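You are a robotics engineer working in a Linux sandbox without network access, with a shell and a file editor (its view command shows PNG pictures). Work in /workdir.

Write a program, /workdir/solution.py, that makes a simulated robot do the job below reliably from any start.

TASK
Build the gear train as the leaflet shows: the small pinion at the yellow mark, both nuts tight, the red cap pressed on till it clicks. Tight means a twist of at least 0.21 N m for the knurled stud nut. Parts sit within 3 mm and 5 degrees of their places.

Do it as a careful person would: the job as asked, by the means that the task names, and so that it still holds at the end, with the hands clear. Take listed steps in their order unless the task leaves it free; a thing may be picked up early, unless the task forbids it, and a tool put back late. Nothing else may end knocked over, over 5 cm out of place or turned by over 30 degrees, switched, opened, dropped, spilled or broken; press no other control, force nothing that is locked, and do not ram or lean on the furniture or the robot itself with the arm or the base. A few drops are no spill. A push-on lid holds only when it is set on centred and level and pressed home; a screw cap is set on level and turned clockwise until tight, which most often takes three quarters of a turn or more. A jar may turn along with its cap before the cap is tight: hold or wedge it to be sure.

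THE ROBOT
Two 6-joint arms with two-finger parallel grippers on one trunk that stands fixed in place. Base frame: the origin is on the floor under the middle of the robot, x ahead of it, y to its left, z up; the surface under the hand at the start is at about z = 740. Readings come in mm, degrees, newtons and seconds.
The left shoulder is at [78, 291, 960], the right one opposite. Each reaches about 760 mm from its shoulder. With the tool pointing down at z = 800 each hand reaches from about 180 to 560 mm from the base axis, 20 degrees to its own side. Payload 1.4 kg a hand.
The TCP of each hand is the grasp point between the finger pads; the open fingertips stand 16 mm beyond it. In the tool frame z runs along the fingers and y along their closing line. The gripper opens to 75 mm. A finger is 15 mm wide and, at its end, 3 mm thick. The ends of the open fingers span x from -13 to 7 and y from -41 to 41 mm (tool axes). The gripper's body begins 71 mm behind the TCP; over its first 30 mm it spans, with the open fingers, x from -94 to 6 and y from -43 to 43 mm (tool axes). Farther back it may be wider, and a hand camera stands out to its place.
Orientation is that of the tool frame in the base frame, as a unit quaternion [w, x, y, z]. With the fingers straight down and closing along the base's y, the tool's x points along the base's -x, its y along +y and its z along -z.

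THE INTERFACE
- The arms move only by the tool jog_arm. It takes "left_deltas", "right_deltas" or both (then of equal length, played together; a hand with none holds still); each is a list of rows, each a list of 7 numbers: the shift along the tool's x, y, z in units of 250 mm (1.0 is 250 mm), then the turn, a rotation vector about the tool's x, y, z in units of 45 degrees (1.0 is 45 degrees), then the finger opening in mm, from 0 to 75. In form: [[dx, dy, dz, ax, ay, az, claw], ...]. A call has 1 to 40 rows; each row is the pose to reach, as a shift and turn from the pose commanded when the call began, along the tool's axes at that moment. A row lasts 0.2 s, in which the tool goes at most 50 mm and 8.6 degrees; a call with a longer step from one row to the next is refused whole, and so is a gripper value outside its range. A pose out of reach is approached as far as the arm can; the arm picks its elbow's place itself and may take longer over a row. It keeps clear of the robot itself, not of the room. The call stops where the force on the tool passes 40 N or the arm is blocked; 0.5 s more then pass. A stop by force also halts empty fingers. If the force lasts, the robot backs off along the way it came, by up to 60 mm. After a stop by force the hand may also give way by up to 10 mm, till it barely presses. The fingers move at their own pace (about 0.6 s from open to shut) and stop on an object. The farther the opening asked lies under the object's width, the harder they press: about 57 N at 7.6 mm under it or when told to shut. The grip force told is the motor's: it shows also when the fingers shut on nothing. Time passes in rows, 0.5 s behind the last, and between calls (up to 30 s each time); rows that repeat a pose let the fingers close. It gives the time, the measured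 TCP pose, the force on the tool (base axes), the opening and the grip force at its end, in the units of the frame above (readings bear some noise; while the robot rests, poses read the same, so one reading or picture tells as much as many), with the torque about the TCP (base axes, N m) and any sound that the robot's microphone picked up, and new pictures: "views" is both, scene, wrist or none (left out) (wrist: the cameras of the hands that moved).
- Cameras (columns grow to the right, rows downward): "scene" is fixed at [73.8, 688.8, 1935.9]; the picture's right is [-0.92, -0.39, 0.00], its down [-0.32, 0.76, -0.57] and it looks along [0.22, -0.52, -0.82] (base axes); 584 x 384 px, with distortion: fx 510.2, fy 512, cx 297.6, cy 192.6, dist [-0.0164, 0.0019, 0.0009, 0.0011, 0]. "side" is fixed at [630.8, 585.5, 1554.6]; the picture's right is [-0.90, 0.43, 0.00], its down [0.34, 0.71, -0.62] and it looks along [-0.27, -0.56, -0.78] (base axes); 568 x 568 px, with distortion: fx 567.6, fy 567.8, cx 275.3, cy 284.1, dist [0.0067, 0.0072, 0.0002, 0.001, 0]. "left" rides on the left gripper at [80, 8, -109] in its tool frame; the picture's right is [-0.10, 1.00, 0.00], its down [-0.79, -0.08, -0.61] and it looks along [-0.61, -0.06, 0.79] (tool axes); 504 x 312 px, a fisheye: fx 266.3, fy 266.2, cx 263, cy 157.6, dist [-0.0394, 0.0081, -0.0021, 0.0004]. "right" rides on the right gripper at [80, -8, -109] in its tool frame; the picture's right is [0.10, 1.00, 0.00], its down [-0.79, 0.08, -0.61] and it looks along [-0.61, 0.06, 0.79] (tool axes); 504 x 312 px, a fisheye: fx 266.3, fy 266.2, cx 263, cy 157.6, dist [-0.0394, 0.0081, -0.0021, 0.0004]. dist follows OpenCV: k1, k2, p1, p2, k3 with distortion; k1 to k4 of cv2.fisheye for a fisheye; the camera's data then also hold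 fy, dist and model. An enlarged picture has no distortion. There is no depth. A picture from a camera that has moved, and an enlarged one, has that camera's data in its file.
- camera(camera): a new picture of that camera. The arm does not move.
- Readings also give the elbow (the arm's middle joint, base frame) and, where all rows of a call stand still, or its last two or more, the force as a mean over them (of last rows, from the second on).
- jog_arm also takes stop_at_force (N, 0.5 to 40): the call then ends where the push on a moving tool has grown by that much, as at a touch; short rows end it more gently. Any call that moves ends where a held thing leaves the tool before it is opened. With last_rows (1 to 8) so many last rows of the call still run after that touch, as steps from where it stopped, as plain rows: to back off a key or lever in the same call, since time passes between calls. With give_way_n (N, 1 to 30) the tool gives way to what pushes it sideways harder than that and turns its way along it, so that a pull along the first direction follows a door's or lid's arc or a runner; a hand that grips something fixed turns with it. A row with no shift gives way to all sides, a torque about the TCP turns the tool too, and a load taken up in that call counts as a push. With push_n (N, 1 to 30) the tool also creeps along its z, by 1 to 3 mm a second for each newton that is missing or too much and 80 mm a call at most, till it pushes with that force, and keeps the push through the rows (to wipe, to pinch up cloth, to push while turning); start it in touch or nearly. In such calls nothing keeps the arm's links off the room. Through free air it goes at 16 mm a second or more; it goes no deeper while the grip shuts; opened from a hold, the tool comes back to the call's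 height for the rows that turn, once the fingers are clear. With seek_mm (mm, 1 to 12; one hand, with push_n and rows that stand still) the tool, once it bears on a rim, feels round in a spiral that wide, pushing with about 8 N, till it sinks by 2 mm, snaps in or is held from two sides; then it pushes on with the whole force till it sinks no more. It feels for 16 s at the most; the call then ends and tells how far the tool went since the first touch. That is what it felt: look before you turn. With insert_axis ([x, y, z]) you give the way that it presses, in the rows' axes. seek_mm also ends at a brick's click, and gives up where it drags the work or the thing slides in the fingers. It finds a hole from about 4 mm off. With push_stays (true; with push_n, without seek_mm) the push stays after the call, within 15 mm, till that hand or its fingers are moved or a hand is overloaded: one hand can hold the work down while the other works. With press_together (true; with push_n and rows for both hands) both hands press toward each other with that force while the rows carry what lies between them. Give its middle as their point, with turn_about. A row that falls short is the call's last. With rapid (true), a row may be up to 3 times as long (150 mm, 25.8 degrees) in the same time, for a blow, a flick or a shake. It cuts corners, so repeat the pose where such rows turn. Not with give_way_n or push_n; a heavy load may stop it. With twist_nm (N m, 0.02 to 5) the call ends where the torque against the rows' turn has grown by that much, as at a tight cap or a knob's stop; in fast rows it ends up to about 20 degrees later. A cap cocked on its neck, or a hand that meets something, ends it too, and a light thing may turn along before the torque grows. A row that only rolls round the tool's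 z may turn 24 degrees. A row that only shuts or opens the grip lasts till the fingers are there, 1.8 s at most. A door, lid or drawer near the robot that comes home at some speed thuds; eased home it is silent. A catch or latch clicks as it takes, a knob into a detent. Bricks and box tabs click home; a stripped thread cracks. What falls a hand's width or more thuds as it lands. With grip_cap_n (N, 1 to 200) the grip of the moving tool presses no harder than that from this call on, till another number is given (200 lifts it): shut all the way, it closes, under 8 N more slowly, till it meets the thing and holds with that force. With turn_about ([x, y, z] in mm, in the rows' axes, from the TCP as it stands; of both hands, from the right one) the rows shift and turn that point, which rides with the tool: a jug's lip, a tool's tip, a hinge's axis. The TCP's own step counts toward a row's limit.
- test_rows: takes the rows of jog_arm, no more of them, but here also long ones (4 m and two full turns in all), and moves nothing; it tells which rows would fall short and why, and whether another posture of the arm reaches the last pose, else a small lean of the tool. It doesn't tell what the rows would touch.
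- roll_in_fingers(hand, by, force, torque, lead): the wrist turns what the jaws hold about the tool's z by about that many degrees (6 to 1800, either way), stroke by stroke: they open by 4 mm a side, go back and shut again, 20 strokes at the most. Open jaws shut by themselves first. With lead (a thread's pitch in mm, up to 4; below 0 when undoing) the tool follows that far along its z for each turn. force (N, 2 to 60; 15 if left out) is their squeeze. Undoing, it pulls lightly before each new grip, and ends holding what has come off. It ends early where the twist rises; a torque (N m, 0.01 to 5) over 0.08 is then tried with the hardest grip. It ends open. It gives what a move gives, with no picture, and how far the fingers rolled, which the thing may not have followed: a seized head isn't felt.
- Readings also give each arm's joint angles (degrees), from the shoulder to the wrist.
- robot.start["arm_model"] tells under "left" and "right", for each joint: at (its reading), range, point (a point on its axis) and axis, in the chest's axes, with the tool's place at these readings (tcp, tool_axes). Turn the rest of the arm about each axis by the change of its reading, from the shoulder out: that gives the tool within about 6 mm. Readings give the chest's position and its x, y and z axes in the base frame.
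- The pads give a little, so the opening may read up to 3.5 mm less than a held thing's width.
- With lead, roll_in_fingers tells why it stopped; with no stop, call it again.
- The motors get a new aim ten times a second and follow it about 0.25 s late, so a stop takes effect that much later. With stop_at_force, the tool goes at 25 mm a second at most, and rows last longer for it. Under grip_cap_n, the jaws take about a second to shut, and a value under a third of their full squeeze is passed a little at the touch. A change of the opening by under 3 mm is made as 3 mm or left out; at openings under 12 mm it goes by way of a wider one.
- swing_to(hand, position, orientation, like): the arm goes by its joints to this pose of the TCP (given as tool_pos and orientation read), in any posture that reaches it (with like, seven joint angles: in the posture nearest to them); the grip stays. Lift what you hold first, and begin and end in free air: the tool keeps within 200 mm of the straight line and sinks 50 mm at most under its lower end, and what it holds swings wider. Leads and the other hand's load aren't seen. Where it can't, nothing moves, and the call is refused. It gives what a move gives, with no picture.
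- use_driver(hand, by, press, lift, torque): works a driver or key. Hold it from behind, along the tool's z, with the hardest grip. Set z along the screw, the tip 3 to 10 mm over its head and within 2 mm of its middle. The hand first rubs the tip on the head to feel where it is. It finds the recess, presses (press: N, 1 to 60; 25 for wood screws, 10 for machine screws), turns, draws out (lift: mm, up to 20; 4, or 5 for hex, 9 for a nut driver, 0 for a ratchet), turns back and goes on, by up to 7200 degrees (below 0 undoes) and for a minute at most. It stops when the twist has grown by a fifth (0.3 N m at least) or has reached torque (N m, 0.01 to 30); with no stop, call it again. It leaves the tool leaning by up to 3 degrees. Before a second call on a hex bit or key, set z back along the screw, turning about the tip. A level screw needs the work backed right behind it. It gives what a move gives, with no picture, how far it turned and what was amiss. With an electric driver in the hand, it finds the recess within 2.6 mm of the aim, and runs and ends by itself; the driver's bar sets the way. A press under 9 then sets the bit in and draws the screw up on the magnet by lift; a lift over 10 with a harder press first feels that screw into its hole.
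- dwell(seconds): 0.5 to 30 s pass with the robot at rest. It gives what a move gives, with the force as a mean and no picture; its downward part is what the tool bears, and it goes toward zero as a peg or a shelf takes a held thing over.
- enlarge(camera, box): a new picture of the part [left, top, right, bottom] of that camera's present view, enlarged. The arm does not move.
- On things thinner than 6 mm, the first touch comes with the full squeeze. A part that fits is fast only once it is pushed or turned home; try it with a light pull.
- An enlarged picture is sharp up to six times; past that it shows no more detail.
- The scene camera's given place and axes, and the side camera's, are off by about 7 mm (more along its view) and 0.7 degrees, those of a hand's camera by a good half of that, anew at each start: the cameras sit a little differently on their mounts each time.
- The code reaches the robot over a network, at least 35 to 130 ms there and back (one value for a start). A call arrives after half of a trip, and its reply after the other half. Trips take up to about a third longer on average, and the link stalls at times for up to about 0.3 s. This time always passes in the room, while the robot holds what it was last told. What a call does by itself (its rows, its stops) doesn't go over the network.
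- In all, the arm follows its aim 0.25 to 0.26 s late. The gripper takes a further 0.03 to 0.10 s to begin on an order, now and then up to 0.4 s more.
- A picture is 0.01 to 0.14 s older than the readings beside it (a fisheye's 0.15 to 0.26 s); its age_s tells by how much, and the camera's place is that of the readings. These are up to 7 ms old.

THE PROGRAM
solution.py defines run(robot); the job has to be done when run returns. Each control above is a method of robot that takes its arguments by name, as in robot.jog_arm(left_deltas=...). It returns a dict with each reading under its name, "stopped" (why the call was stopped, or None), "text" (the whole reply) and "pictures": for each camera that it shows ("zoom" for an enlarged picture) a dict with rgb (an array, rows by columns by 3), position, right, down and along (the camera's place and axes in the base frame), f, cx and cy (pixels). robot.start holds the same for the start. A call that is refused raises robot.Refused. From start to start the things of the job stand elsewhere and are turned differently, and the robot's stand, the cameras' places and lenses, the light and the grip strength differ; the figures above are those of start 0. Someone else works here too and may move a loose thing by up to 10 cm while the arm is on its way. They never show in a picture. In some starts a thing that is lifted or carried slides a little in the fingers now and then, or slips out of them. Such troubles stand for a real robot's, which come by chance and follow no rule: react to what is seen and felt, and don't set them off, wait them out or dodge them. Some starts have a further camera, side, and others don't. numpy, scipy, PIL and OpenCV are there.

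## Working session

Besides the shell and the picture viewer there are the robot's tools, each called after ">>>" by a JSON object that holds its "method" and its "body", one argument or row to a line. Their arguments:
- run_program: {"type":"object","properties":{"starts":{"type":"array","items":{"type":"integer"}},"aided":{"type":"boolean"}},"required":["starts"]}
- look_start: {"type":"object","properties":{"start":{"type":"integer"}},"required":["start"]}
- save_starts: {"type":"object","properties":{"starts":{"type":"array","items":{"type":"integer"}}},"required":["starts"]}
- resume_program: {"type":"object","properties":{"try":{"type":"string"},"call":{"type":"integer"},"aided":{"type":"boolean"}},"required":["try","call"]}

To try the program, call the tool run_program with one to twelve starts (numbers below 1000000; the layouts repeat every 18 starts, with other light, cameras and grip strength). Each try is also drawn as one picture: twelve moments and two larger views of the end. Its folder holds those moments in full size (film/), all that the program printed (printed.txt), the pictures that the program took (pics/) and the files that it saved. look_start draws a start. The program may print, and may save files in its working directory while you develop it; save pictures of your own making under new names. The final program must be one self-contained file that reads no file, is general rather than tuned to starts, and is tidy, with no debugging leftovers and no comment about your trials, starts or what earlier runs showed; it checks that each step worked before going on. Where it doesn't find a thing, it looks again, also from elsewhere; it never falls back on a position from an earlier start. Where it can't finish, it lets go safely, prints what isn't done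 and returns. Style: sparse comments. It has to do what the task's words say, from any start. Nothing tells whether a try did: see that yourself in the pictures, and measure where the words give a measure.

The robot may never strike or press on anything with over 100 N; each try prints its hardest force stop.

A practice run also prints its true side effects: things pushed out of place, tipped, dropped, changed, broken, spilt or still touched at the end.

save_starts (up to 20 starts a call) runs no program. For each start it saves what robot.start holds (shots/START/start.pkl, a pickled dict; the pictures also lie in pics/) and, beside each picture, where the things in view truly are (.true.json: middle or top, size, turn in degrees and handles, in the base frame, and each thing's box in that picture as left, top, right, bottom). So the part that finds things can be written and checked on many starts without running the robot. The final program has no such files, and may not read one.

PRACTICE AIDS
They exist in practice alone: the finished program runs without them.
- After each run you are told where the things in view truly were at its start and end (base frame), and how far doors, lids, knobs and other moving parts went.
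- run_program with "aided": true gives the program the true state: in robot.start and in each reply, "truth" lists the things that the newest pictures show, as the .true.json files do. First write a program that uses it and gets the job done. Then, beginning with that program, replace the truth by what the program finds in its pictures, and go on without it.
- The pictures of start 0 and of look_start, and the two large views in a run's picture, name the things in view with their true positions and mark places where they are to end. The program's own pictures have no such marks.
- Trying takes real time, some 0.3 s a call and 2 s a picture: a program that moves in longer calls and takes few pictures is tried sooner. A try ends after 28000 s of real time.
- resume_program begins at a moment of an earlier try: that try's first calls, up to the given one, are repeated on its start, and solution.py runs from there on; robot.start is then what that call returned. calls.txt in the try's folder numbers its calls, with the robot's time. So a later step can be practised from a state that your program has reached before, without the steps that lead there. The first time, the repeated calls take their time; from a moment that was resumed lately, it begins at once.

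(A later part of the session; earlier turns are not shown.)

```bash
cd /workdir && wc -l src/* && cat build.py && cat src/a_geom.py src/b_shapes.py
```

```text
  131 src/a_geom.py
  195 src/b_shapes.py
  169 src/c_vision.py
   77 src/d_calib.py
  222 src/e_find.py
  202 src/f_arm.py
  114 src/g_plan.py
  242 src/h_bench.py
   86 src/i_planner.py
  191 src/j_hands.py
  209 src/k_job.py
 1838 total
import glob,sys
final='final' in sys.argv
src=''.join(open(f).read() for f in sorted(glob.glob('/workdir/src/*.py')))
if final:
    src=''.join(l for l in src.splitlines(True) if not l.rstrip().endswith('# DEV'))
else:
    src+='\n\n'+open('/workdir/dev/hooks.py').read()
    for a in sys.argv[1:]: src+='\n\n'+(open(a).read() if a.endswith('.py') else 'STATE = %r'%__import__('base64').b64encode(open(a,'rb').read()))
    src+='''

_run = run
def run(robot):
    try: _run(robot)
    except Exception:
        import traceback; say(traceback.format_exc()); print('CRASH', traceback.format_exc()[-300:])
    finally: log_save()
'''
open('/workdir/solution.py','w').write(src);compile(src,'solution.py','exec');print(len(src.splitlines()),'lines')
"""Assembles the feed gear train, guided by the two wrist cameras."""
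import re
from collections import namedtuple
from copy import copy
from itertools import product

import cv2
import numpy as np
from scipy.spatial.transform import Rotation

TABLE = 740.0
UP = np.array([0.0, 0.0, 1.0])
DEG = np.pi / 180


# ---------------------------------------------------------------- geometry

def norm(v):
    return np.linalg.norm(v, axis=-1)


def unit(v):
    return v / (np.linalg.norm(v, axis=-1, keepdims=True) + 1e-12)


def turn(vector):
    return cv2.Rodrigues(np.array(vector, float))[0]


def turn_of(R):
    return Rotation.from_matrix(R[:3, :3]).as_rotvec()


def rot(axis, angle):
    c, s = np.cos(angle), np.sin(angle)
    return np.array([[[1, 0, 0], [0, c, -s], [0, s, c]],
                     [[c, 0, s], [0, 1, 0], [-s, 0, c]],
                     [[c, -s, 0], [s, c, 0], [0, 0, 1]]][axis], float)


def frame(p=(0, 0, 0), R=np.eye(3)):
    T = np.eye(4)
    T[:3, :3], T[:3, 3] = R, p
    return T


def inv(T):
    return frame(-T[:3, :3].T @ T[:3, 3], T[:3, :3].T)


def apply(T, P):
    return np.asarray(P, float) @ T[:3, :3].T + T[:3, 3]


def moved(T, shift):
    return frame(T[:3, 3] + shift, T[:3, :3])


def raised(T, dz):
    return moved(T, UP * dz)


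def heading(v):
    return np.arctan2(v[1], v[0])


def wrap(angle, period=2 * np.pi):
    return (angle + period / 2) % period - period / 2


def lean(T):
    return np.arccos(np.clip(T[2, 2], -1, 1))


def upright(T):
    return frame(T[:3, 3], rot(2, heading(T[:, 0])))


def spun(T, angle):
    return T @ frame(R=rot(2, angle))


def tool_axes(yaw, tilt=0.0):
    """Fingers down, their tips swung forward by tilt, the whole turned by yaw."""
    return rot(2, yaw) @ rot(1, -tilt) @ np.diag([-1.0, 1.0, -1.0])


def blend(A, B, share):
    step = turn(share * turn_of(A[:3, :3].T @ B[:3, :3]))
    return frame(A[:3, 3] + share * (B[:3, 3] - A[:3, 3]), A[:3, :3] @ step)


JOINT_LOW = np.radians([-148, -88, 22, -88, -88, -118])
JOINT_HIGH = np.radians([148, 118, 175, 88, 88, 118])
WRIST_TO_TCP = np.array([44.0, 0.0, 166.3])


def shoulder(side):
    return np.array([60.0, 300.0 * side, 960.0])


def forward(side, q):
    R, p = rot(2, q[0]), shoulder(side)
    for link, angle in zip(([20, 0, 0], [0, 0, 264], [-60, 0, 245]), q[1:4]):
        p = p + R @ link
        R = R @ rot(1, angle)
    p = p + R @ [0, 0, 74]
    R = R @ rot(0, q[4]) @ rot(2, q[5])
    return frame(p + R @ WRIST_TO_TCP, R)


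def inverse(side, T):
    """Joint angles for a tool pose; NaN where it is out of reach."""
    w = apply(T, -WRIST_TO_TCP) - shoulder(side)
    yaw = heading(w)
    M, w = rot(2, -yaw) @ T[:3, :3], rot(2, -yaw) @ w
    pitch = np.arctan2(M[0, 2], M[2, 2]) % (2 * np.pi)
    N = rot(1, -pitch) @ M
    x, z = w[0] - 20 - 74 * np.sin(pitch), w[2] - 74 * np.cos(pitch)
    a, b = 264.0, np.hypot(60, 245)
    c = (x * x + z * z - a * a - b * b) / (2 * a * b)
    bend = np.arccos(c) if abs(c) <= 1 else np.nan
    upper = np.arctan2(x, z) - np.arctan2(b * np.sin(bend), a + b * np.cos(bend))
    elbow = bend + np.arctan2(60, 245)
    return np.array([yaw, upper, elbow, pitch - upper - elbow,
                     np.arctan2(-N[1, 2], N[2, 2]), np.arctan2(-N[0, 1], N[0, 0])])


def joint_margin(q):
    margin = np.minimum(q - JOINT_LOW, JOINT_HIGH - q).min()
    return -1.0 if np.isnan(margin) else margin


# ---------------------------------------------------------------- shapes
# edges(eye) gives rows of point, tangent and, for the green plate's borders,
# the way in which the picture gets redder. inside(P) tells what a shape hides.

def edge_rows(P, tangent, redder=(0, 0, 0)):
    return np.hstack([P, np.broadcast_to(tangent, P.shape), np.broadcast_to(redder, P.shape)])


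def line(a, b, step=2.0, redder=(0, 0, 0)):
    a, b = np.array(a, float), np.array(b, float)
    n = max(1, int(round(norm(b - a) / step)))
    return edge_rows(a + (np.arange(n)[:, None] + 0.5) / n * (b - a), unit(b - a), redder)


def ring(r, z, centre=(0, 0), arc=(0, 2 * np.pi)):
    n = int(np.clip(r * 4, 20, 56) * (arc[1] - arc[0]) / (2 * np.pi))
    a = arc[0] + (np.arange(n) + 0.5) / n * (arc[1] - arc[0])
    c, s = np.cos(a), np.sin(a)
    return edge_rows(np.c_[centre[0] + r * c, centre[1] + r * s, z + 0 * a], np.c_[-s, c, 0 * a])


def flanks(eye, r, z0, z1, centre=(0, 0)):
    """The two outlines of an upright cylinder."""
    v = eye[:2] - centre
    spread = np.arccos(min(r / (norm(v) + 1e-9), 1))
    feet = [centre + r * np.array([np.cos(a), np.sin(a)]) for a in heading(v) + np.array([-spread, spread])]
    return np.vstack([line([*f, z0], [*f, z1], 1.5) for f in feet])


def teeth(count, z, root, root_half, tip, tip_half):
    corners = np.array([[root, -root_half, z], [tip, -tip_half, z], [tip, tip_half, z], [root, root_half, z]])
    rows = []
    for k in range(count):
        c = corners @ rot(2, 2 * np.pi * k / count).T
        following = rot(2, 2 * np.pi * (k + 1) / count) @ corners[0]
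        rows += [line(c[0], c[1], 2.5), line(c[2], c[3], 2.5), line(c[3], following, 2.5)]
    return np.vstack(rows)


class Turned:
    """A round part. Its profile, its bore and the rings seen from above and below are (radius, height) pairs."""

    def __init__(self, outer, bore, rings, under, walls=(), wheels=()):
        self.outer, self.bore, self.walls = np.array(outer, float), np.array(bore, float), walls
        self.height, self.radius = self.outer[-1, 1], self.outer[:, 0].max()
        self.fixed = np.vstack([ring(r, z) for r, z in rings] + [teeth(*w) for w in wheels])
        self.under = np.vstack([ring(r, z) for r, z in under] + [teeth(w[0], 0, *w[2:]) for w in wheels[-1:]])
        self.period = 2 * np.pi / np.gcd.reduce([w[0] for w in wheels]) if wheels else 0.0
        self.pitch = 2 * np.pi / max(w[0] for w in wheels) if wheels else 0.0
        self.skin = np.vstack([ring(r + 3.5 * any(r == w[2] for w in wheels), z)[::2, :3] for r, z in outer])

    def edges(self, eye):
        return np.vstack([self.fixed] + [self.under] * int(eye[2] < 0.5 * norm(eye[:2])) + [flanks(eye, *w) for w in self.walls])

    def inside(self, P):
        r, z = np.hypot(P[..., 0], P[..., 1]), P[..., 2]
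        return ((z > 0.1) & (z < self.height - 0.1) & (r < np.interp(z, *self.outer.T[::-1]) - 0.15)
                & (r > np.interp(z, *self.bore.T[::-1]) + 0.15))


class Bar:
    """The tie bar; x points to its round end."""
    height, radius, period, pitch = 10.0, 68.0, 2 * np.pi, 0.0

    def __init__(self, half=68.0, side=14.0, square=7.0, rounded=12.5, hole=5.3, chamfer=1.2):
        self.half, self.side, self.corners, self.hole, self.chamfer = half, side, (square, rounded), hole, chamfer
        rows = []
        for z in (0.0, self.height):
            rows += [line([square - half, s * side, z], [half - rounded, s * side, z], 3) for s in (-1, 1)]
            rows.append(line([-half, square - side, z], [-half, side - square, z]))
            for k, (sx, sy, r) in enumerate([(1, 1, rounded), (-1, 1, square), (-1, -1, square), (1, -1, rounded)]):
                rows.append(ring(r, z, (sx * (half - r), sy * (side - r)), (k * np.pi / 2, (k + 1) * np.pi / 2)))
        for at in ((-52, 0), (0, 0), (52, 0)):
            rows += [ring(hole + chamfer, 10, at), ring(hole, 10 - chamfer, at), ring(hole, chamfer, at)]
        self.fixed = np.vstack(rows)
        self.skin = self.fixed[::2, :3]

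    def edges(self, eye):
        return self.fixed

    def inside(self, P):
        corner, rise = np.where(P[..., 0] < 0, *self.corners), np.abs(P[..., 2] - 5)
        out = np.maximum(np.abs(P[..., :2]) - [self.half, self.side] + corner[..., None], 0)
        hole = np.hypot(wrap(P[..., 0], 52), P[..., 1]) - np.maximum(rise - 5 + self.chamfer, 0)
        return (norm(out) < corner - 0.15) & (rise < 4.9) & (hole > self.hole + 0.15)


class Plate:
    """The origin is under the middle stud at the height of the plate's top; y points to the yellow mark."""
    level = TABLE + 22
    half, fillet, skirt, label = (51.95, 114.7), 5.4, 16.8, 4.2
    mark = (20.5, 90.55, 109.3, 0.25)
    studs = {1: 66.1, 0: 61.1, -1: 66.1}
    shank, tips = 4.96, {1: (3.43, 4.75, 2.3), 0: (3.4, 4.9, 1.8)}

    def __init__(self, fitted=(), with_studs=True):
        self.fitted, self.with_studs = fitted, with_studs

    def edges(self, eye):
        rows = []
        for axis in (0, 1):
            along = np.eye(3)[1 - axis] * (self.half[1 - axis] - 10)
            for out in np.eye(3)[axis] * [[-1], [1]]:
                side = out * self.half[axis]
                if eye @ out < self.half[axis]:
                    centre = side - (out + UP) * self.fillet
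                    normal = unit(np.cross(along, centre - eye))
                    normal *= np.sign(normal @ out)
                    rim = centre + normal * self.fillet
                    rows.append(line(rim - along, rim + along, 4, normal))
                    continue
                foot, print_top = side - UP * self.skirt, side - UP * self.label
                for a, b in [(-1, -0.65), (0.65, 1)] if out[0] < 0 else [(-1, 1)]:
                    rows.append(line(foot + a * along, foot + b * along, 6, out - UP))
                if out[0] < 0 and eye @ out > self.half[0] + 12:
                    rows.append(line(print_top - 0.53 * along, print_top + 0.53 * along, 4, -UP))
        x, y0, y1, z = self.mark
        corners = np.array([[-x, y0, z], [x, y0, z], [x, y1, z], [-x, y1, z]])
        for a, b in zip(corners, np.roll(corners, -1, 0)):
            rows.append(line(a + unit(b - a) * 2, b - unit(b - a) * 2, 2, np.cross(UP, unit(b - a))))
        for k, top in self.studs.items() if self.with_studs else ():
            at, (face, cone, length) = (0, 52 * k), self.tips[abs(k)]
            rows += [flanks(eye, self.shank, 8, top - 5, at), ring(face, top, at), ring(cone, top - length, at)]
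        for part in self.fitted if self.with_studs else ():
            if part.name == "bush":
                rows.append(part.shape.edges(eye - part.place)[::2] + np.r_[part.place, np.zeros(6)])
        return np.vstack(rows)

    def inside(self, P):
        k = np.clip(np.round(P[..., 1] / 52), -1, 1)
        r = np.hypot(P[..., 0], P[..., 1] - 52 * k)
        depth = np.where(k, self.studs[1], self.studs[0]) - 0.1 - P[..., 2]
        hit = (P[..., 2] > 0) & (depth > 0) & (r < np.minimum(3.1 + 0.5 * depth, 4.8))
        for part in self.fitted:
            near = (P[..., 2] < part.place[2] + part.shape.height) & (np.abs(P[..., 1] - part.place[1]) < part.shape.radius)
            hit[near] |= part.shape.inside(apply(inv(part.pose), P[near]))
        return hit


class Fingers:
    """Both fingers in the tool frame; outlines as (x, thickness, z)."""
    back = np.array([[7, 1, 16], [6.8, 2.82, 15.7], [6.8, 7.57, -11.2], [7.1, 10.5, -19], [6.8, 17.5, -35]])
    pad = np.array([[7, 0, 16], [-4.25, 0, 15.9], [-16.7, 0, 2], [-31, 0, -19.8]])

    def __init__(self, opening):
        self.opening = opening

    def edges(self, eye):
        rows = []
        for s in (-1, 1):
            for outline in (self.back, self.pad):
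                P = (outline + [0, self.opening / 2, 0]) * [1, s, 1]
                rows += [line(a, b, 1.0) for a, b in zip(P, P[1:])]
        return np.vstack(rows)

    def inside(self, P, margin=0.5):
        x, t, z = P[..., 0], np.abs(P[..., 1]) - self.opening / 2, P[..., 2]
        return ((z < 16 + margin) & (z > -75) & (x < 7 + margin) & (t > -margin)
                & (x > np.interp(z, [-75, -25, 2, 16], [-85, -35, -17, -5]) - margin)
                & (t < np.interp(z, [-75, -45, -11, 16], [30, 24, 7.6, 3]) + margin))


def spacer(h):
    return Turned([(12, 0), (12.5, 0.5), (12.5, h - 0.6), (11.9, h)], [(9.2, 0), (8.2, 1), (8.2, h - 1), (9.2, h)],
                  [(8.2, h - 1), (9.2, h), (11.87, h), (12.5, h - 0.6), (12.5, 0.5), (8.2, 1)], [(9.2, 0), (11.87, 0)],
                  [(12.5, 1.5, h - 1.5)])


SMALL_TEETH, LARGE_TEETH = (13.5, 1.49, 16.6, 0.09), (33.5, 1.7, 36.5, 0.02)
SHAPES = {
    "bush": Turned([(13, 0), (13, 4), (7.95, 4.01), (7.95, 41), (6.95, 42)], [(6.3, 0), (5.25, 1), (5.25, 42)],
                   [(5.3, 42), (6.95, 42), (7.95, 41), (7.95, 4), (12.4, 4), (13, 3.4), (13, 0.3)],
                   [(5.3, 1), (6.3, 0), (12.4, 0)], [(7.95, 5, 40)]),
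    "pinion": Turned([(13.5, 0), (13.5, 12)], [(9.2, 0), (8.2, 1), (8.2, 11), (9.2, 12)],
                     [(8.2, 11), (9.2, 12), (8.2, 1)], [(9.2, 0)], wheels=[(16, 12, *SMALL_TEETH)]),
    "short spacer": spacer(13),
    "long spacer": spacer(25),
    "double gear": Turned([(33.5, 0), (33.5, 12), (15.5, 12.01), (15.5, 34), (13.5, 37)],
                          [(9.2, 0), (8.2, 1), (8.2, 36), (9.2, 37)], [(8.2, 36), (9.2, 37)], [(8.2, 1), (9.2, 0)],
                          wheels=[(16, 37, *SMALL_TEETH), (36, 12, *LARGE_TEETH)]),
    "brass gear": Turned([(33.5, 0), (33.5, 12), (15, 12.01), (15, 23.35), (14.35, 24)],
                         [(9.2, 0), (8.2, 1), (8.2, 23), (9.2, 24)], [(8.2, 23), (9.2, 24), (14.35, 24), (15, 23.35), (15, 12)],
                         [(8.2, 1), (9.2, 0)], [(15, 13, 22.5)], [(36, 12, *LARGE_TEETH)]),
    "tie bar": Bar(),
    "nut": Turned([(10, 0), (10, 6.4), (13.95, 6.9), (13.95, 17), (12.7, 18)], [(6.33, 0), (5.3, 1), (5.3, 17), (6.33, 18)],
                  [(5.3, 17), (6.33, 18), (12.73, 18), (13.53, 17.6), (13.95, 6.9)],
                  [(5.3, 1), (6.33, 0), (10, 0.3), (10, 6.3)], [(13.95, 8, 16), (10, 1, 5.5)]),
    "cap": Turned([(9.4, 0), (9.4, 13.5), (9.1, 14), (7.1, 16)], [(-1, 0), (-1, 16)], [(7.07, 16), (9.1, 14), (9.4, 0.75)],
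                  [(5.6, 0)], [(9.4, 1, 13)]),
}
KNURLED = copy(SHAPES["nut"])
KNURLED.fixed = np.vstack([KNURLED.fixed] + [line([x, y, 7.5], [x, y, 16.5], 3) for x, y in ring(14, 0)[::2, :2]])
REVERSIBLE = ("pinion", "short spacer", "long spacer", "tie bar")
```

```bash
cd /workdir && cat src/c_vision.py src/d_calib.py
```

```text
# ---------------------------------------------------------------- vision

RAY = np.cumsum(np.minimum(0.4 * 1.18 ** np.arange(48), 4.0))


class View:
    """An undistorted picture with the pose of its camera."""

    def __init__(self, picture, camera):
        self.rgb, self.camera = picture["rgb"], camera
        self.f, self.centre = picture["f"], np.array([picture["cx"], picture["cy"]])
        self.size = np.array(self.rgb.shape[1::-1])
        self.light = self.rgb.astype(np.float32) + 16
        self.cache = {}

    def project(self, P):
        X = apply(inv(self.camera), P)
        return self.f * X[..., :2] / np.maximum(X[..., 2:], 1) + self.centre

    def ray(self, pixel):
        pixel = np.asarray(pixel, float)
        return np.concatenate([(pixel - self.centre) / self.f, np.ones_like(pixel[..., :1])], -1) @ self.camera[:3, :3].T

    def on_level(self, pixel, z):
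        ray = self.ray(pixel)
        return self.camera[:3, 3] + ray * (z - self.camera[2, 3]) / np.minimum(ray[..., 2:], -0.02)

    def shows(self, pixel, border=3):
        return ((pixel > border) & (pixel < self.size - 1 - border)).all(-1)

    def pixels_per_mm(self, P):
        return self.f / np.maximum(apply(inv(self.camera), P)[..., 2], 20)

    def sample(self, pixels, blur):
        blur = round(blur * 2) / 2 + 0.25
        if blur not in self.cache:
            self.cache[blur] = cv2.GaussianBlur(self.light, (0, 0), blur)
        pixels = pixels.astype(np.float32)
        return cv2.remap(self.cache[blur], pixels[..., 0], pixels[..., 1], cv2.INTER_LINEAR,
                         borderMode=cv2.BORDER_REPLICATE)

    def edge_maps(self, shrink):
        """How clearly an edge with each of eight normals runs through each pixel of the shrunk picture."""
        if ("maps", shrink) not in self.cache:
            small = np.log(cv2.GaussianBlur(self.light, (0, 0), 0.6 * shrink)[::shrink, ::shrink])
            gx, gy = (cv2.Sobel(small, cv2.CV_32F, 1 - k, k) / 8 for k in (0, 1))
            xx, xy, yy = (gx * gx).sum(2), (gx * gy).sum(2), (gy * gy).sum(2)
            strength = np.sqrt(xx + yy)
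            normal = 0.5 * np.arctan2(2 * xy, xx - yy)
            strength = strength / (strength + cv2.GaussianBlur(strength, (0, 0), 2.5) + 0.04)
            maps = [strength * (np.cos(normal - k * np.pi / 8) ** 8 - 0.27) for k in range(8)]
            self.cache["maps", shrink] = np.array([cv2.GaussianBlur(m, (0, 0), 0.6) for m in maps], np.float32)
        return self.cache["maps", shrink]


def hidden(P, eye, things):
    steps = P[:, None] + unit(eye - P)[:, None] * RAY[:, None]
    out = np.zeros(len(P), bool)
    for shape, T in things:
        out |= shape.inside(apply(inv(T), steps)).any(1)
    return out


def seen_edges(view, shape, T, hiders=()):
    eye = view.camera[:3, 3]
    E = shape.edges(apply(inv(T), eye))
    E = E[view.shows(view.project(apply(T, E[:, :3])))]
    own = [] if isinstance(shape, Fingers) else [(shape, T)]
    return E[~hidden(apply(T, E[:, :3]), eye, own + list(hiders))]


def in_picture(view, E, T):
    """Pixels and unit normals of edge rows."""
    u = view.project(apply(T, E[:, :3]))
    t = unit(view.project(apply(T, E[:, :3] + 0.1 * E[:, 3:6])) - u)
    n = np.c_[-t[:, 1], t[:, 0]]
    redder = ((view.project(apply(T, E[:, :3] + 0.1 * E[:, 6:])) - u) * n).sum(1)
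    return u, np.where(redder[:, None] < 0, -n, n)


def find_edges(view, E, T, reach):
    """Looks along each edge's normal; gives the pixel found, the normal and whether there was an edge."""
    u, n = in_picture(view, E, T)
    span = np.clip(reach * np.median(view.pixels_per_mm(apply(T, E[:, :3]))), 2.5, 90)
    blur, step = max(0.7, span / 12), max(0.5, span / 16)
    s = np.arange(-np.ceil(span / step) - 2, np.ceil(span / step) + 3) * step
    across = u[:, None] + s[None, :, None] * n[:, None]
    colour = sum(view.sample(across + o * (n @ [[0, 1], [-1, 0]])[:, None], blur) for o in (-1.5, 0, 1.5)) / 3
    redness = np.log(colour[..., 0] / colour[..., 1])
    contrast = norm((colour[:, 2:] - colour[:, :-2]) / colour.mean(1, keepdims=True))
    response = np.where(E[:, 6:].any(1)[:, None], 2.5 * (redness[:, 2:] - redness[:, :-2]), contrast)
    response *= (blur + 0.5) / (2 * step)
    a, b, c = response[:, :-2], response[:, 1:-1], response[:, 2:]
    s = s[2:-2]
    peaks = np.where((b >= a) & (b >= c) & (b > 0.045), np.sqrt(np.abs(b)) * np.exp(-(s / span) ** 2), 0)
    pick = np.arange(len(u)), peaks.argmax(1)
    a, b, c = a[pick], b[pick], c[pick]
    offset = s[pick[1]] + step * np.clip((a - c) / (2 * (a - 2 * b + c) - 1e-9), -1, 1)
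    return u + offset[:, None] * n, n, peaks[pick] > 0


def sweep(view, shape, poses, reach, hiders=(), grain=0.45):
    """The best of the poses, each slid across the picture by up to reach; gives its score, pose and pixel shift."""
    scale = view.pixels_per_mm(poses[0][:3, 3])
    shrink = max(1, int(round(scale * grain)))
    maps, r = view.edge_maps(shrink), int(reach * scale / shrink) + 1
    if ("padded", shrink, r) not in view.cache:
        view.cache["padded", shrink, r] = np.pad(maps, ((0, 0), (r, r + 1), (r, r + 1)))
    maps = view.cache["padded", shrink, r]
    best = (-1.0, poses[0], np.zeros(2))
    for T in poses:
        E = seen_edges(view, shape, T, hiders)
        if len(E) < 20:
            continue
        u, n = in_picture(view, E, T)
        total = np.zeros((2 * r + 1, 2 * r + 1), np.float32)
        for (x, y), k in zip(np.rint(u / shrink).astype(int), np.rint(heading(n.T) / np.pi * 8).astype(int) % 8):
            total += maps[k, y:y + 2 * r + 1, x:x + 2 * r + 1]
        y, x = np.unravel_index(total.argmax(), total.shape)
        score = total[y, x] / (len(E) + 20)
        if score > best[0]:
            best = (score, T, np.array([x - r, y - r], float) * shrink)
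    return best


def slide(view, T, shift, normal, anchor=(0, 0, 0)):
    """Moves a pose within a plane so that its anchor point moves by so many pixels."""
    p, eye = apply(T, anchor), view.camera[:3, 3]
    ray = view.ray(view.project(p) + shift)
    return moved(T, eye + ray * ((p - eye) @ normal) / (ray @ normal) - p)


class Fit:
    """Refines a pose against the picture's edges.

    sigma gives how far the pose may be off the prior: degrees about, then mm along, the axes of the frame 'about'.
    """

    def __init__(self, views, shape, T, sigma, reaches, hiders=(), about=None, prior=None):
        prior = T if prior is None else prior
        about = frame(prior[:3, 3]) if about is None else about
        stiffness = np.diag(1 / (np.array(sigma) * np.repeat([DEG, 1], 3)) ** 2)
        self.shape, self.pose, self.support, self.count, self.information = shape, T, 0.0, 0, stiffness * 0
        for reach in reaches:
            found = [(v, E, *find_edges(v, E, self.pose, reach)) for v in views
                     for E in [seen_edges(v, shape, self.pose, hiders)] if len(E)]
            if not found:
                return
            for k in range(4):
                r, J, scale, good = (np.concatenate(a) for a in zip(*(self.rows(about, *f) for f in found)))
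                spread = np.maximum(0.6, scale * reach / (1.5 if k < 2 else 4))
                weight = good / (1 + (r / spread) ** 2) ** 2 / np.maximum(spread, 0.15 * scale) ** 2 / 4
                self.information = J.T @ (J * weight[:, None])
                off = inv(about) @ self.pose @ inv(prior) @ about
                off = np.r_[turn_of(off), off[:3, 3]]
                d = -np.linalg.solve(self.information + stiffness, J.T @ (weight * r) + stiffness @ off)
                self.pose = about @ frame(d[3:], turn(d[:3])) @ inv(about) @ self.pose
            self.count = len(r)
            self.support = np.mean(good & (np.abs(r) < np.maximum(0.9, 0.25 * scale)))

    def rows(self, about, view, E, pixel, n, good):
        P = apply(self.pose, E[:, :3])
        X = apply(inv(view.camera), P)
        r = ((view.project(P) - pixel) * n).sum(1)
        g = np.c_[n, -(n * X[:, :2]).sum(1) / X[:, 2]] * (view.f / X[:, 2:])
        g = g @ view.camera[:3, :3].T @ about[:3, :3]
        return r, np.c_[np.cross(apply(inv(about), P), g), g], view.f / X[:, 2], good


# ---------------------------------------------------------------- calibration

def twist(T):
    return np.r_[turn_of(T), T[:3, 3]]


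def gravity_load(q):
    """About how much the arm's weight loads each joint; 1 is stretched out level."""
    pitch = np.cumsum(q[1:4])
    hand = rot(1, pitch[2]) @ rot(0, q[4]) @ rot(2, q[5]) @ [0.06, 0, 0.6]
    wrist = hand[0] + 0.7 * np.sin(pitch[2])
    elbow = 0.4 * wrist + np.sin(pitch[1] - 0.24)
    return np.array([0, 0.5 * elbow + 0.9 * np.sin(pitch[0]), elbow, wrist, -hand[1], 0])


class Calibration:
    """Where one hand truly is, given its readings.

    Unknowns, all found from pictures of the plate: joint offsets, joint sag, the mount's tilt and height, and a
    small twist at the tool.
    """
    mean = np.r_[np.zeros(6), 0, 0.3, 0, 1.0, 1.0, 0, 0, -0.4, 0, np.zeros(6)]
    spread = np.r_[0.6, 1.2, 1.2, 2, 1.5, 2.5, 0.01, 0.5, 0.5, 0.6, 0.7, 0.01, 0.3, 0.4, 1.5, [0.2] * 3, [0.7] * 3]
    slack = np.r_[np.array([0.2, 0.2, 0.3]) * DEG, 0.7, 0.8, 0.7]

    def __init__(self, side):
        self.side, self.x, self.sightings = side, self.mean.copy(), []

    def terms(self, x):
        pivot = frame(shoulder(self.side))
        mount = pivot @ frame(UP * x[14], turn([x[12] * DEG, x[13] * DEG, 0])) @ inv(pivot)
        return x[:6] * DEG, x[6:12] * DEG, mount, frame(x[18:], turn(x[15:18] * DEG))

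    def true_pose(self, q, terms=None):
        offset, sag, mount, tool = terms or self.terms(self.x)
        return mount @ forward(self.side, q + offset + sag * gravity_load(q)) @ tool

    def joints(self, T):
        offset, sag, mount, tool = self.terms(self.x)
        q = inverse(self.side, inv(mount) @ T @ inv(tool)) - offset
        return q - sag * gravity_load(q - sag * gravity_load(q))

    def add(self, q, plate_in_hand, information):
        covariance = np.linalg.inv(information + 1e-4 * np.eye(6)) + np.diag(self.slack ** 2)
        self.sightings.append((q, plate_in_hand, np.linalg.cholesky(np.linalg.inv(covariance)).T))

    def misfit(self, x, plate):
        terms = self.terms(x)
        r = [W @ twist(inv(self.true_pose(q, terms)) @ plate @ inv(seen)) for q, seen, W in self.sightings]
        return np.concatenate([v / (1 + v @ v / 12) ** 0.25 for v in r] + [(x - self.mean) / self.spread])


def calibrate(calibrations, plate):
    """Adjusts the hands' calibrations and the plate's place together; gives the plate's pose."""
    def plate_at(y):
        return frame([y[0], y[1], Plate.level], rot(2, y[2] * DEG))

    y, n = np.r_[plate[:2, 3], heading(plate[:, 0]) / DEG], len(Calibration.mean)
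    for _ in range(10):
        blocks, misfits = [], []
        for k, c in enumerate(calibrations):
            r = c.misfit(c.x, plate_at(y))
            J = np.zeros((len(r), 3 + n * len(calibrations)))
            for i, e in enumerate(np.eye(3 + n) * 1e-4):
                J[:, i if i < 3 else i + k * n] = (c.misfit(c.x + e[3:], plate_at(y + e[:3])) - r) / 1e-4
            blocks.append(J)
            misfits.append(r)
        J, r = np.vstack(blocks), np.concatenate(misfits)
        step = np.linalg.solve(J.T @ J + 1e-6 * np.eye(J.shape[1]), J.T @ r)
        y = y - step[:3]
        for k, c in enumerate(calibrations):
            c.x = c.x - step[3 + k * n:3 + (k + 1) * n]
        if norm(J @ step) < 0.3:
            break
    return plate_at(y)
```

```bash
cd /workdir && cat src/e_find.py
```

```text
# ---------------------------------------------------------------- finding parts

def round_spots(view, level=TABLE + 22, scale=1.4):
    """Pixels at which level circles of a bore's size show, best first."""
    corners = view.on_level(np.array([[0, 0], [0, 1], [1, 0], [1, 1]]) * view.size, level)[:, :2]
    low, high = np.maximum(corners.min(0), [130, -600]), np.minimum(corners.max(0), [790, 600])
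    if (high - low < 30).any():
        return []
    x, y = np.meshgrid(*(np.arange(a, b, 1 / scale) for a, b in zip(low, high)))
    pixels = view.project(np.dstack([x, y, x * 0 + level]))
    flat = np.log(view.sample(pixels, 0.5 * view.pixels_per_mm([*(low + high) / 2, level]) / scale))
    gx, gy = (cv2.Sobel(flat, cv2.CV_32F, 1 - k, k) / 8 for k in (0, 1))
    xx, xy, yy = (gx * gx).sum(2), (gx * gy).sum(2), (gy * gy).sum(2)
    damp = view.shows(pixels) / (xx + yy + 0.04 ** 2)
    a, b = ((xx - yy) * damp).astype(np.float32), (2 * xy * damp).astype(np.float32)
    u, v = np.meshgrid(*[np.arange(-16, 17) / scale] * 2)
    angle, score = 2 * np.arctan2(v, u), 0
    for radius in (5.6, 8.4):
        band = np.exp(-0.5 * ((np.hypot(u, v) - radius) / 0.7) ** 2)
        score = np.maximum(score, sum(cv2.filter2D(m, -1, band * f(angle) / band.sum()) for m, f in ((a, np.cos), (b, np.sin))))
    peaks = (score > 0.2) & (score >= cv2.dilate(score, np.ones((9, 9))))
    return pixels[peaks][np.argsort(-score[peaks])][:45]


def turns(shape, yaw=0.0):
    return yaw + (np.arange(4) / 4 * shape.pitch if shape.pitch else np.zeros(1))


def tint(view, shape, T):
    """Brightness, redness and blueness of a part's top against what is around it, and the surround's own blueness."""
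    a = np.linspace(0, 2 * np.pi, 24, endpoint=False)
    circle = np.c_[np.cos(a), np.sin(a), 0 * a]
    if isinstance(shape, Bar):
        top, around = circle * [44, 10, 0] + UP * 10, circle * [95, 45, 0]
    else:
        top = circle * (shape.outer[-1, 0] + shape.bore[-1, 0]) / 2 + UP * shape.height
        around = circle * (shape.radius + 22) + UP * shape.height / 2
    own, rest = (np.median(np.log(view.sample(view.project(apply(T, P))[None], 0.7)[0]) @ [[0, 1, 0], [1, -1, -1], [0, 0, 1]], 0)
                 for P in (top, around))
    return np.r_[own - rest, rest[2], rest[1]]


def parts_in(view, hiders, kinds):
    """Upright parts in a picture, as (score, kind, pose)."""
    spots, found = round_spots(view), []
    for kind in kinds:
        shape = SHAPES[kind]
        places = [view.on_level(s, TABLE + shape.height) - UP * shape.height for s in spots]
        for p in places:
            if kind == "tie bar":
                mates = [m for m in places if abs(norm(m - p) - 52) < 4]
                poses = [frame(c, rot(2, heading(m - p) + a * DEG)) for m in mates for c in (p, m) for a in (-1.5, 0, 1.5)]
            else:
                poses = [frame(p, rot(2, a)) for a in turns(shape)]
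            if poses:
                score, T, shift = sweep(view, shape, poses, 3, hiders)
                if score > 0.07:
                    found.append((score, kind, slide(view, T, shift, UP, UP * shape.height * 0.7)))
    return sorted(found, key=lambda f: -f[0])


def outline_mask(view, clouds, grow=0.0):
    """Marks the pixels within the outline of each cloud of points, grown by so many pixels."""
    mask = np.zeros(view.rgb.shape[:2], np.uint8)
    for P in clouds:
        if (apply(inv(view.camera), P)[:, 2] > 10).all():
            cv2.fillConvexPoly(mask, cv2.convexHull(view.project(P).astype(np.int32)), 1)
    return cv2.distanceTransform(1 - mask, cv2.DIST_L2, 3) <= grow


def odd_patches(view, size, plate, known):
    """Pixels at which the colour stands out from the table or the plate and no known thing is, clearest first."""
    scale = view.pixels_per_mm(view.on_level(view.size / 2, TABLE))
    colour = np.log(cv2.GaussianBlur(view.light, (0, 0), 1.5) - 12) @ np.float32([[1.3, 0, 0], [-1.3, -1, 0.22], [0, 1, 0]])
    top, body = (apply(plate, list(product(*np.outer(np.subtract(Plate.half, 9 * k), [-1, 1]), (0, -22 * (1 - k))))) for k in (1, 0))
    pixels = np.dstack(np.indices(view.size[::-1])[::-1])
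    past_robot = np.minimum(*(view.on_level(pixels, z)[..., 0] for z in (TABLE, PLATFORM[-1]))) > PLATFORM[3] + 5
    free, odd = ~outline_mask(view, known, 2.5 * scale) & past_robot, 0
    for region in (outline_mask(view, [top]), ~outline_mask(view, [body], 3 * scale)):
        weight = (region & free)[..., None] * np.float32([1, 1, 1])
        window = (int(6 * size * scale),) * 2
        usual = cv2.blur(colour * weight, window) / (cv2.blur(weight, window) + 1e-6)
        odd = odd + np.minimum(norm((colour - usual) * weight), 0.4)
    odd = cv2.GaussianBlur(odd, (0, 0), 0.4 * size * scale, borderType=cv2.BORDER_CONSTANT)
    peaks = (odd > 0.07) & (odd >= cv2.dilate(odd, np.ones((int(2 * size * scale),) * 2)))
    return np.argwhere(peaks)[np.argsort(-odd[peaks]), ::-1]


def stable_leans(name):
    """The leans at which a part rests on a flat top: upright, on its side, upside down."""
    if SHAPES[name].radius > 30:
        return np.zeros(1)
    return np.radians([0, 97 if name == "bush" else 90, 180][:2 if name in REVERSIBLE else 3])


def attitudes(name):
    """The ways in which a part that was dropped may be turned."""
    if name == "tie bar":
        leans = [rot(1, pitch * DEG) @ rot(0, roll * DEG) for pitch in (0, -13, 13, -26, 26) for roll in (0, -22, 22)]
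        return [rot(2, yaw * DEG) @ R for yaw in range(0, 180, 6) for R in leans]
    aslant = (14, 28, 42) if SHAPES[name].radius > 30 else (25, 55) if name in REVERSIBLE else (25, 55, 125, 155)
    steps = [(a, 12 if np.sin(a) > 0.5 else 360) for a in stable_leans(name)] + [(a * DEG, 30) for a in aslant]
    return [rot(2, yaw * DEG) @ rot(1, a) @ rot(2, spin)
            for a, step in steps for yaw in range(0, 360, step) for spin in turns(SHAPES[name])[::2]]


def middle_of(shape, T):
    return apply(T, UP * shape.height / 2)


def resting(shape, R, spot):
    """The pose in which a part, turned by R, has its middle over the spot and its lowest point on that level."""
    return frame(np.r_[spot[:2] - R[:2, 2] * shape.height / 2, spot[2] - (shape.skin @ R[2]).min()], R)


def resting_at(view, shape, R, pixel, level):
    """The pose in which a part, turned by R, rests on a level with its middle at a pixel."""
    height = middle_of(shape, resting(shape, R, UP * level))[2]
    return resting(shape, R, np.r_[view.on_level(pixel, height)[:2], level])


def at_rest(view, name, fit, hiders):
    """The fit of a part that lies flat on the table or the plate, if the picture allows that; else the given fit."""
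    shape, T = fit.shape, fit.pose
    off = min(stable_leans(name) - lean(T), key=abs)
    foot = apply(T, shape.skin)[:, 2].min()
    level = min((TABLE, Plate.level), key=lambda z: abs(z - foot))
    if abs(off) > 15 * DEG or abs(foot - level) > 14:
        return fit
    V = resting_at(view, shape, turn(unit(np.cross(UP, T[:3, 2])) * off) @ T[:3, :3], view.project(middle_of(shape, T)), level)
    flat = Fit([view], shape, V, [0.3, 0.3, 6, 10, 10, 1], [1.2, 0.8, 0.5, 0.5], hiders, frame(middle_of(shape, V)))
    return flat if flat.support > fit.support - 0.07 else fit


def fit_tumbled(view, name, guess, hiders, reach):
    """Fits a part that lies anyhow near a guess; gives the sweep's score and the fit."""
    shape, bar = SHAPES[name], name == "tie bar"
    middle, ray = UP * shape.height / 2, unit(guess[:3, 3] - view.camera[:3, 3])
    tips = product((-8, 0, 8), (-6, 0, 6), (-2, 0, 2)) if bar else product((-8, 0, 8), (-8, 0, 8), (0,))
    poses = [spun(guess @ frame(middle, turn(np.radians(tip))) @ frame(-middle), a) for tip in tips for a in turns(shape)]
    _, T, shift = sweep(view, shape, poses, reach, hiders)
    T = slide(view, T, shift, ray, middle)
    score, T, shift = sweep(view, shape, [moved(T, ray * d) for d in range(-12, 13, 3)], 2, hiders)
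    T = slide(view, T, shift, ray, middle)
    spins = {"double gear": range(0, 90, 10), "tie bar": (0, 180)}.get(name, (0,))
    fits = (Fit([view], shape, spun(T, a * DEG), [8, 8, 8 if shape.period else 0.01, 10, 10, 10], [2, 1.2, 0.8, 0.5, 0.5],
                hiders, T @ frame(middle)) for a in spins)
    return score, at_rest(view, name, max(fits, key=lambda fit: fit.support), hiders)


def fit_anyhow(view, name, pixel, levels, hiders):
    """Fits a part of which only is known that it shows near a pixel; gives the merit of the fit and the pose."""
    shape, found, tried, fits = SHAPES[name], [], [], []
    for R, level in product(attitudes(name), levels):
        score, T, shift = sweep(view, KNURLED if name == "nut" else shape, [resting_at(view, shape, R, pixel, level)],
                                max(shape.radius * 0.9, 19), (), 1.2 if name == "tie bar" else 0.6)
        found.append((score, slide(view, T, shift, UP, UP * shape.height / 2)))
    for _, T in sorted(found, key=lambda f: -f[0]):
        axis, middle = T[:3, 0 if name == "tie bar" else 2], middle_of(shape, T)
        if len(tried) < 8 and all(axis @ a < np.cos(20 * DEG) or norm(middle - m) > 15 for a, m in tried):
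            tried.append((axis, middle))
            score, fit = fit_tumbled(view, name, T, hiders, 4)
            fits.append((score + fit.support, fit.pose))
    return max(fits, key=lambda f: f[0])


def green_patch(view):
    """Middle, heading of the long side, and area of the largest green patch, taken to lie at the plate's height."""
    smooth = cv2.GaussianBlur(view.light, (0, 0), 1.5)
    redness = np.log(smooth[..., 0] / smooth[..., 1])
    green = (redness < min(np.percentile(redness, 70) - 0.24, 0.03)) & (smooth[..., 1] > 1.06 * smooth[..., 2])
    count, labels = cv2.connectedComponents(cv2.morphologyEx(green.astype(np.uint8), cv2.MORPH_OPEN, np.ones((5, 5))))
    best = None
    for k in range(1, count):
        points = view.on_level(np.argwhere(labels == k)[::5, ::-1], Plate.level)[:, :2].astype(np.float32)
        area = 5 * (view.pixels_per_mm(np.c_[points, np.full(len(points), Plate.level)]) ** -2).sum()
        if len(points) > 100 and (best is None or area > best[2]):
            middle, (w, h), angle = cv2.minAreaRect(points)
            best = np.array([*middle, Plate.level]), (angle + 90 * (h > w)) * DEG, area
    return best


def fit_plate(views, guess, fitted, hiders, tool, doubt):
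    """The plate's pose in pictures from one spot; doubt is how far, in mm, the guess may be off."""
    sigma = [2, 2, 2.5] + [max(doubt, 4)] * 3
    reaches = [r for r in (40, 28, 18, 12, 8, 5, 3) if r <= doubt]
    rough = Fit(views[:1], Plate(fitted, False), guess, sigma, reaches, hiders, tool)
    starts = [(rough.pose, []), (rough.pose, [5, 3.5]), (guess, [5, 3.5])]
    fits = [Fit(views, Plate(fitted), T, sigma, wide + [2, 1.2, 0.7], hiders, tool, guess) for T, wide in starts]
    return max(fits, key=lambda fit: fit.support)


def leaflet_in(views):
    """The middle of the white leaflet's lower edge, with x pointing into its stand, and how clearly it shows."""
    slope, across = unit(np.array([1.0, 0, 2])), np.array([0, 1.0, 0])
    rim = [(across * y, slope, [-1, 0, 0]) for y in np.linspace(-195, 195, 14)]
    rim += [(across * 210 * s + slope * d, -s * across, s * across) for s in (-1, 1) for d in np.linspace(25, 175, 6)]
    at, inward, outward = np.array(rim).transpose(1, 0, 2)
    best = (0.0, frame([600, 0, TABLE]))
    for step, count, gap in ((20, 13, 16), (5, 4, 6)):
        grid = np.arange(-count, count + 1) * step
        shifts = np.array([(x, y, 0) for x in grid for y in grid])[:, None]
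        start, best = best[1], (-1.0, best[1])
        for T in (spun(start, a) for a in grid / 7 * DEG):
            score = 0
            for view in views:
                pixels = [view.project(apply(T, at + gap * d) + shifts) for d in (inward, outward)]
                inner, outer = (np.log(view.sample(p, 1)) @ [-1, 0, 1.2] for p in pixels)
                score = score + (np.clip(inner - outer, -0.7, 0.7) * view.shows(pixels[0]) * view.shows(pixels[1])).mean(1)
            if score.max() / len(views) > best[0]:
                best = score.max() / len(views), moved(T, shifts[score.argmax(), 0])
    return best


def fit_fingers(picture, mount, opening):
    """The camera's true place in the tool frame, and how well the fingers' outline bore it out."""
    view, fingers = View(picture, mount), Fingers(opening)
    _, T, shift = sweep(view, fingers, [frame(mount[:3, 2] * d) for d in np.arange(-18, 19, 1.5)], 16, grain=0.6)
    fit = Fit([view], fingers, slide(view, T, shift, mount[:3, 2]), [0.4] * 3 + [5] * 3, [2, 1, 0.5, 0.3], (), mount, frame())
    return inv(fit.pose) @ mount, fit.support
```

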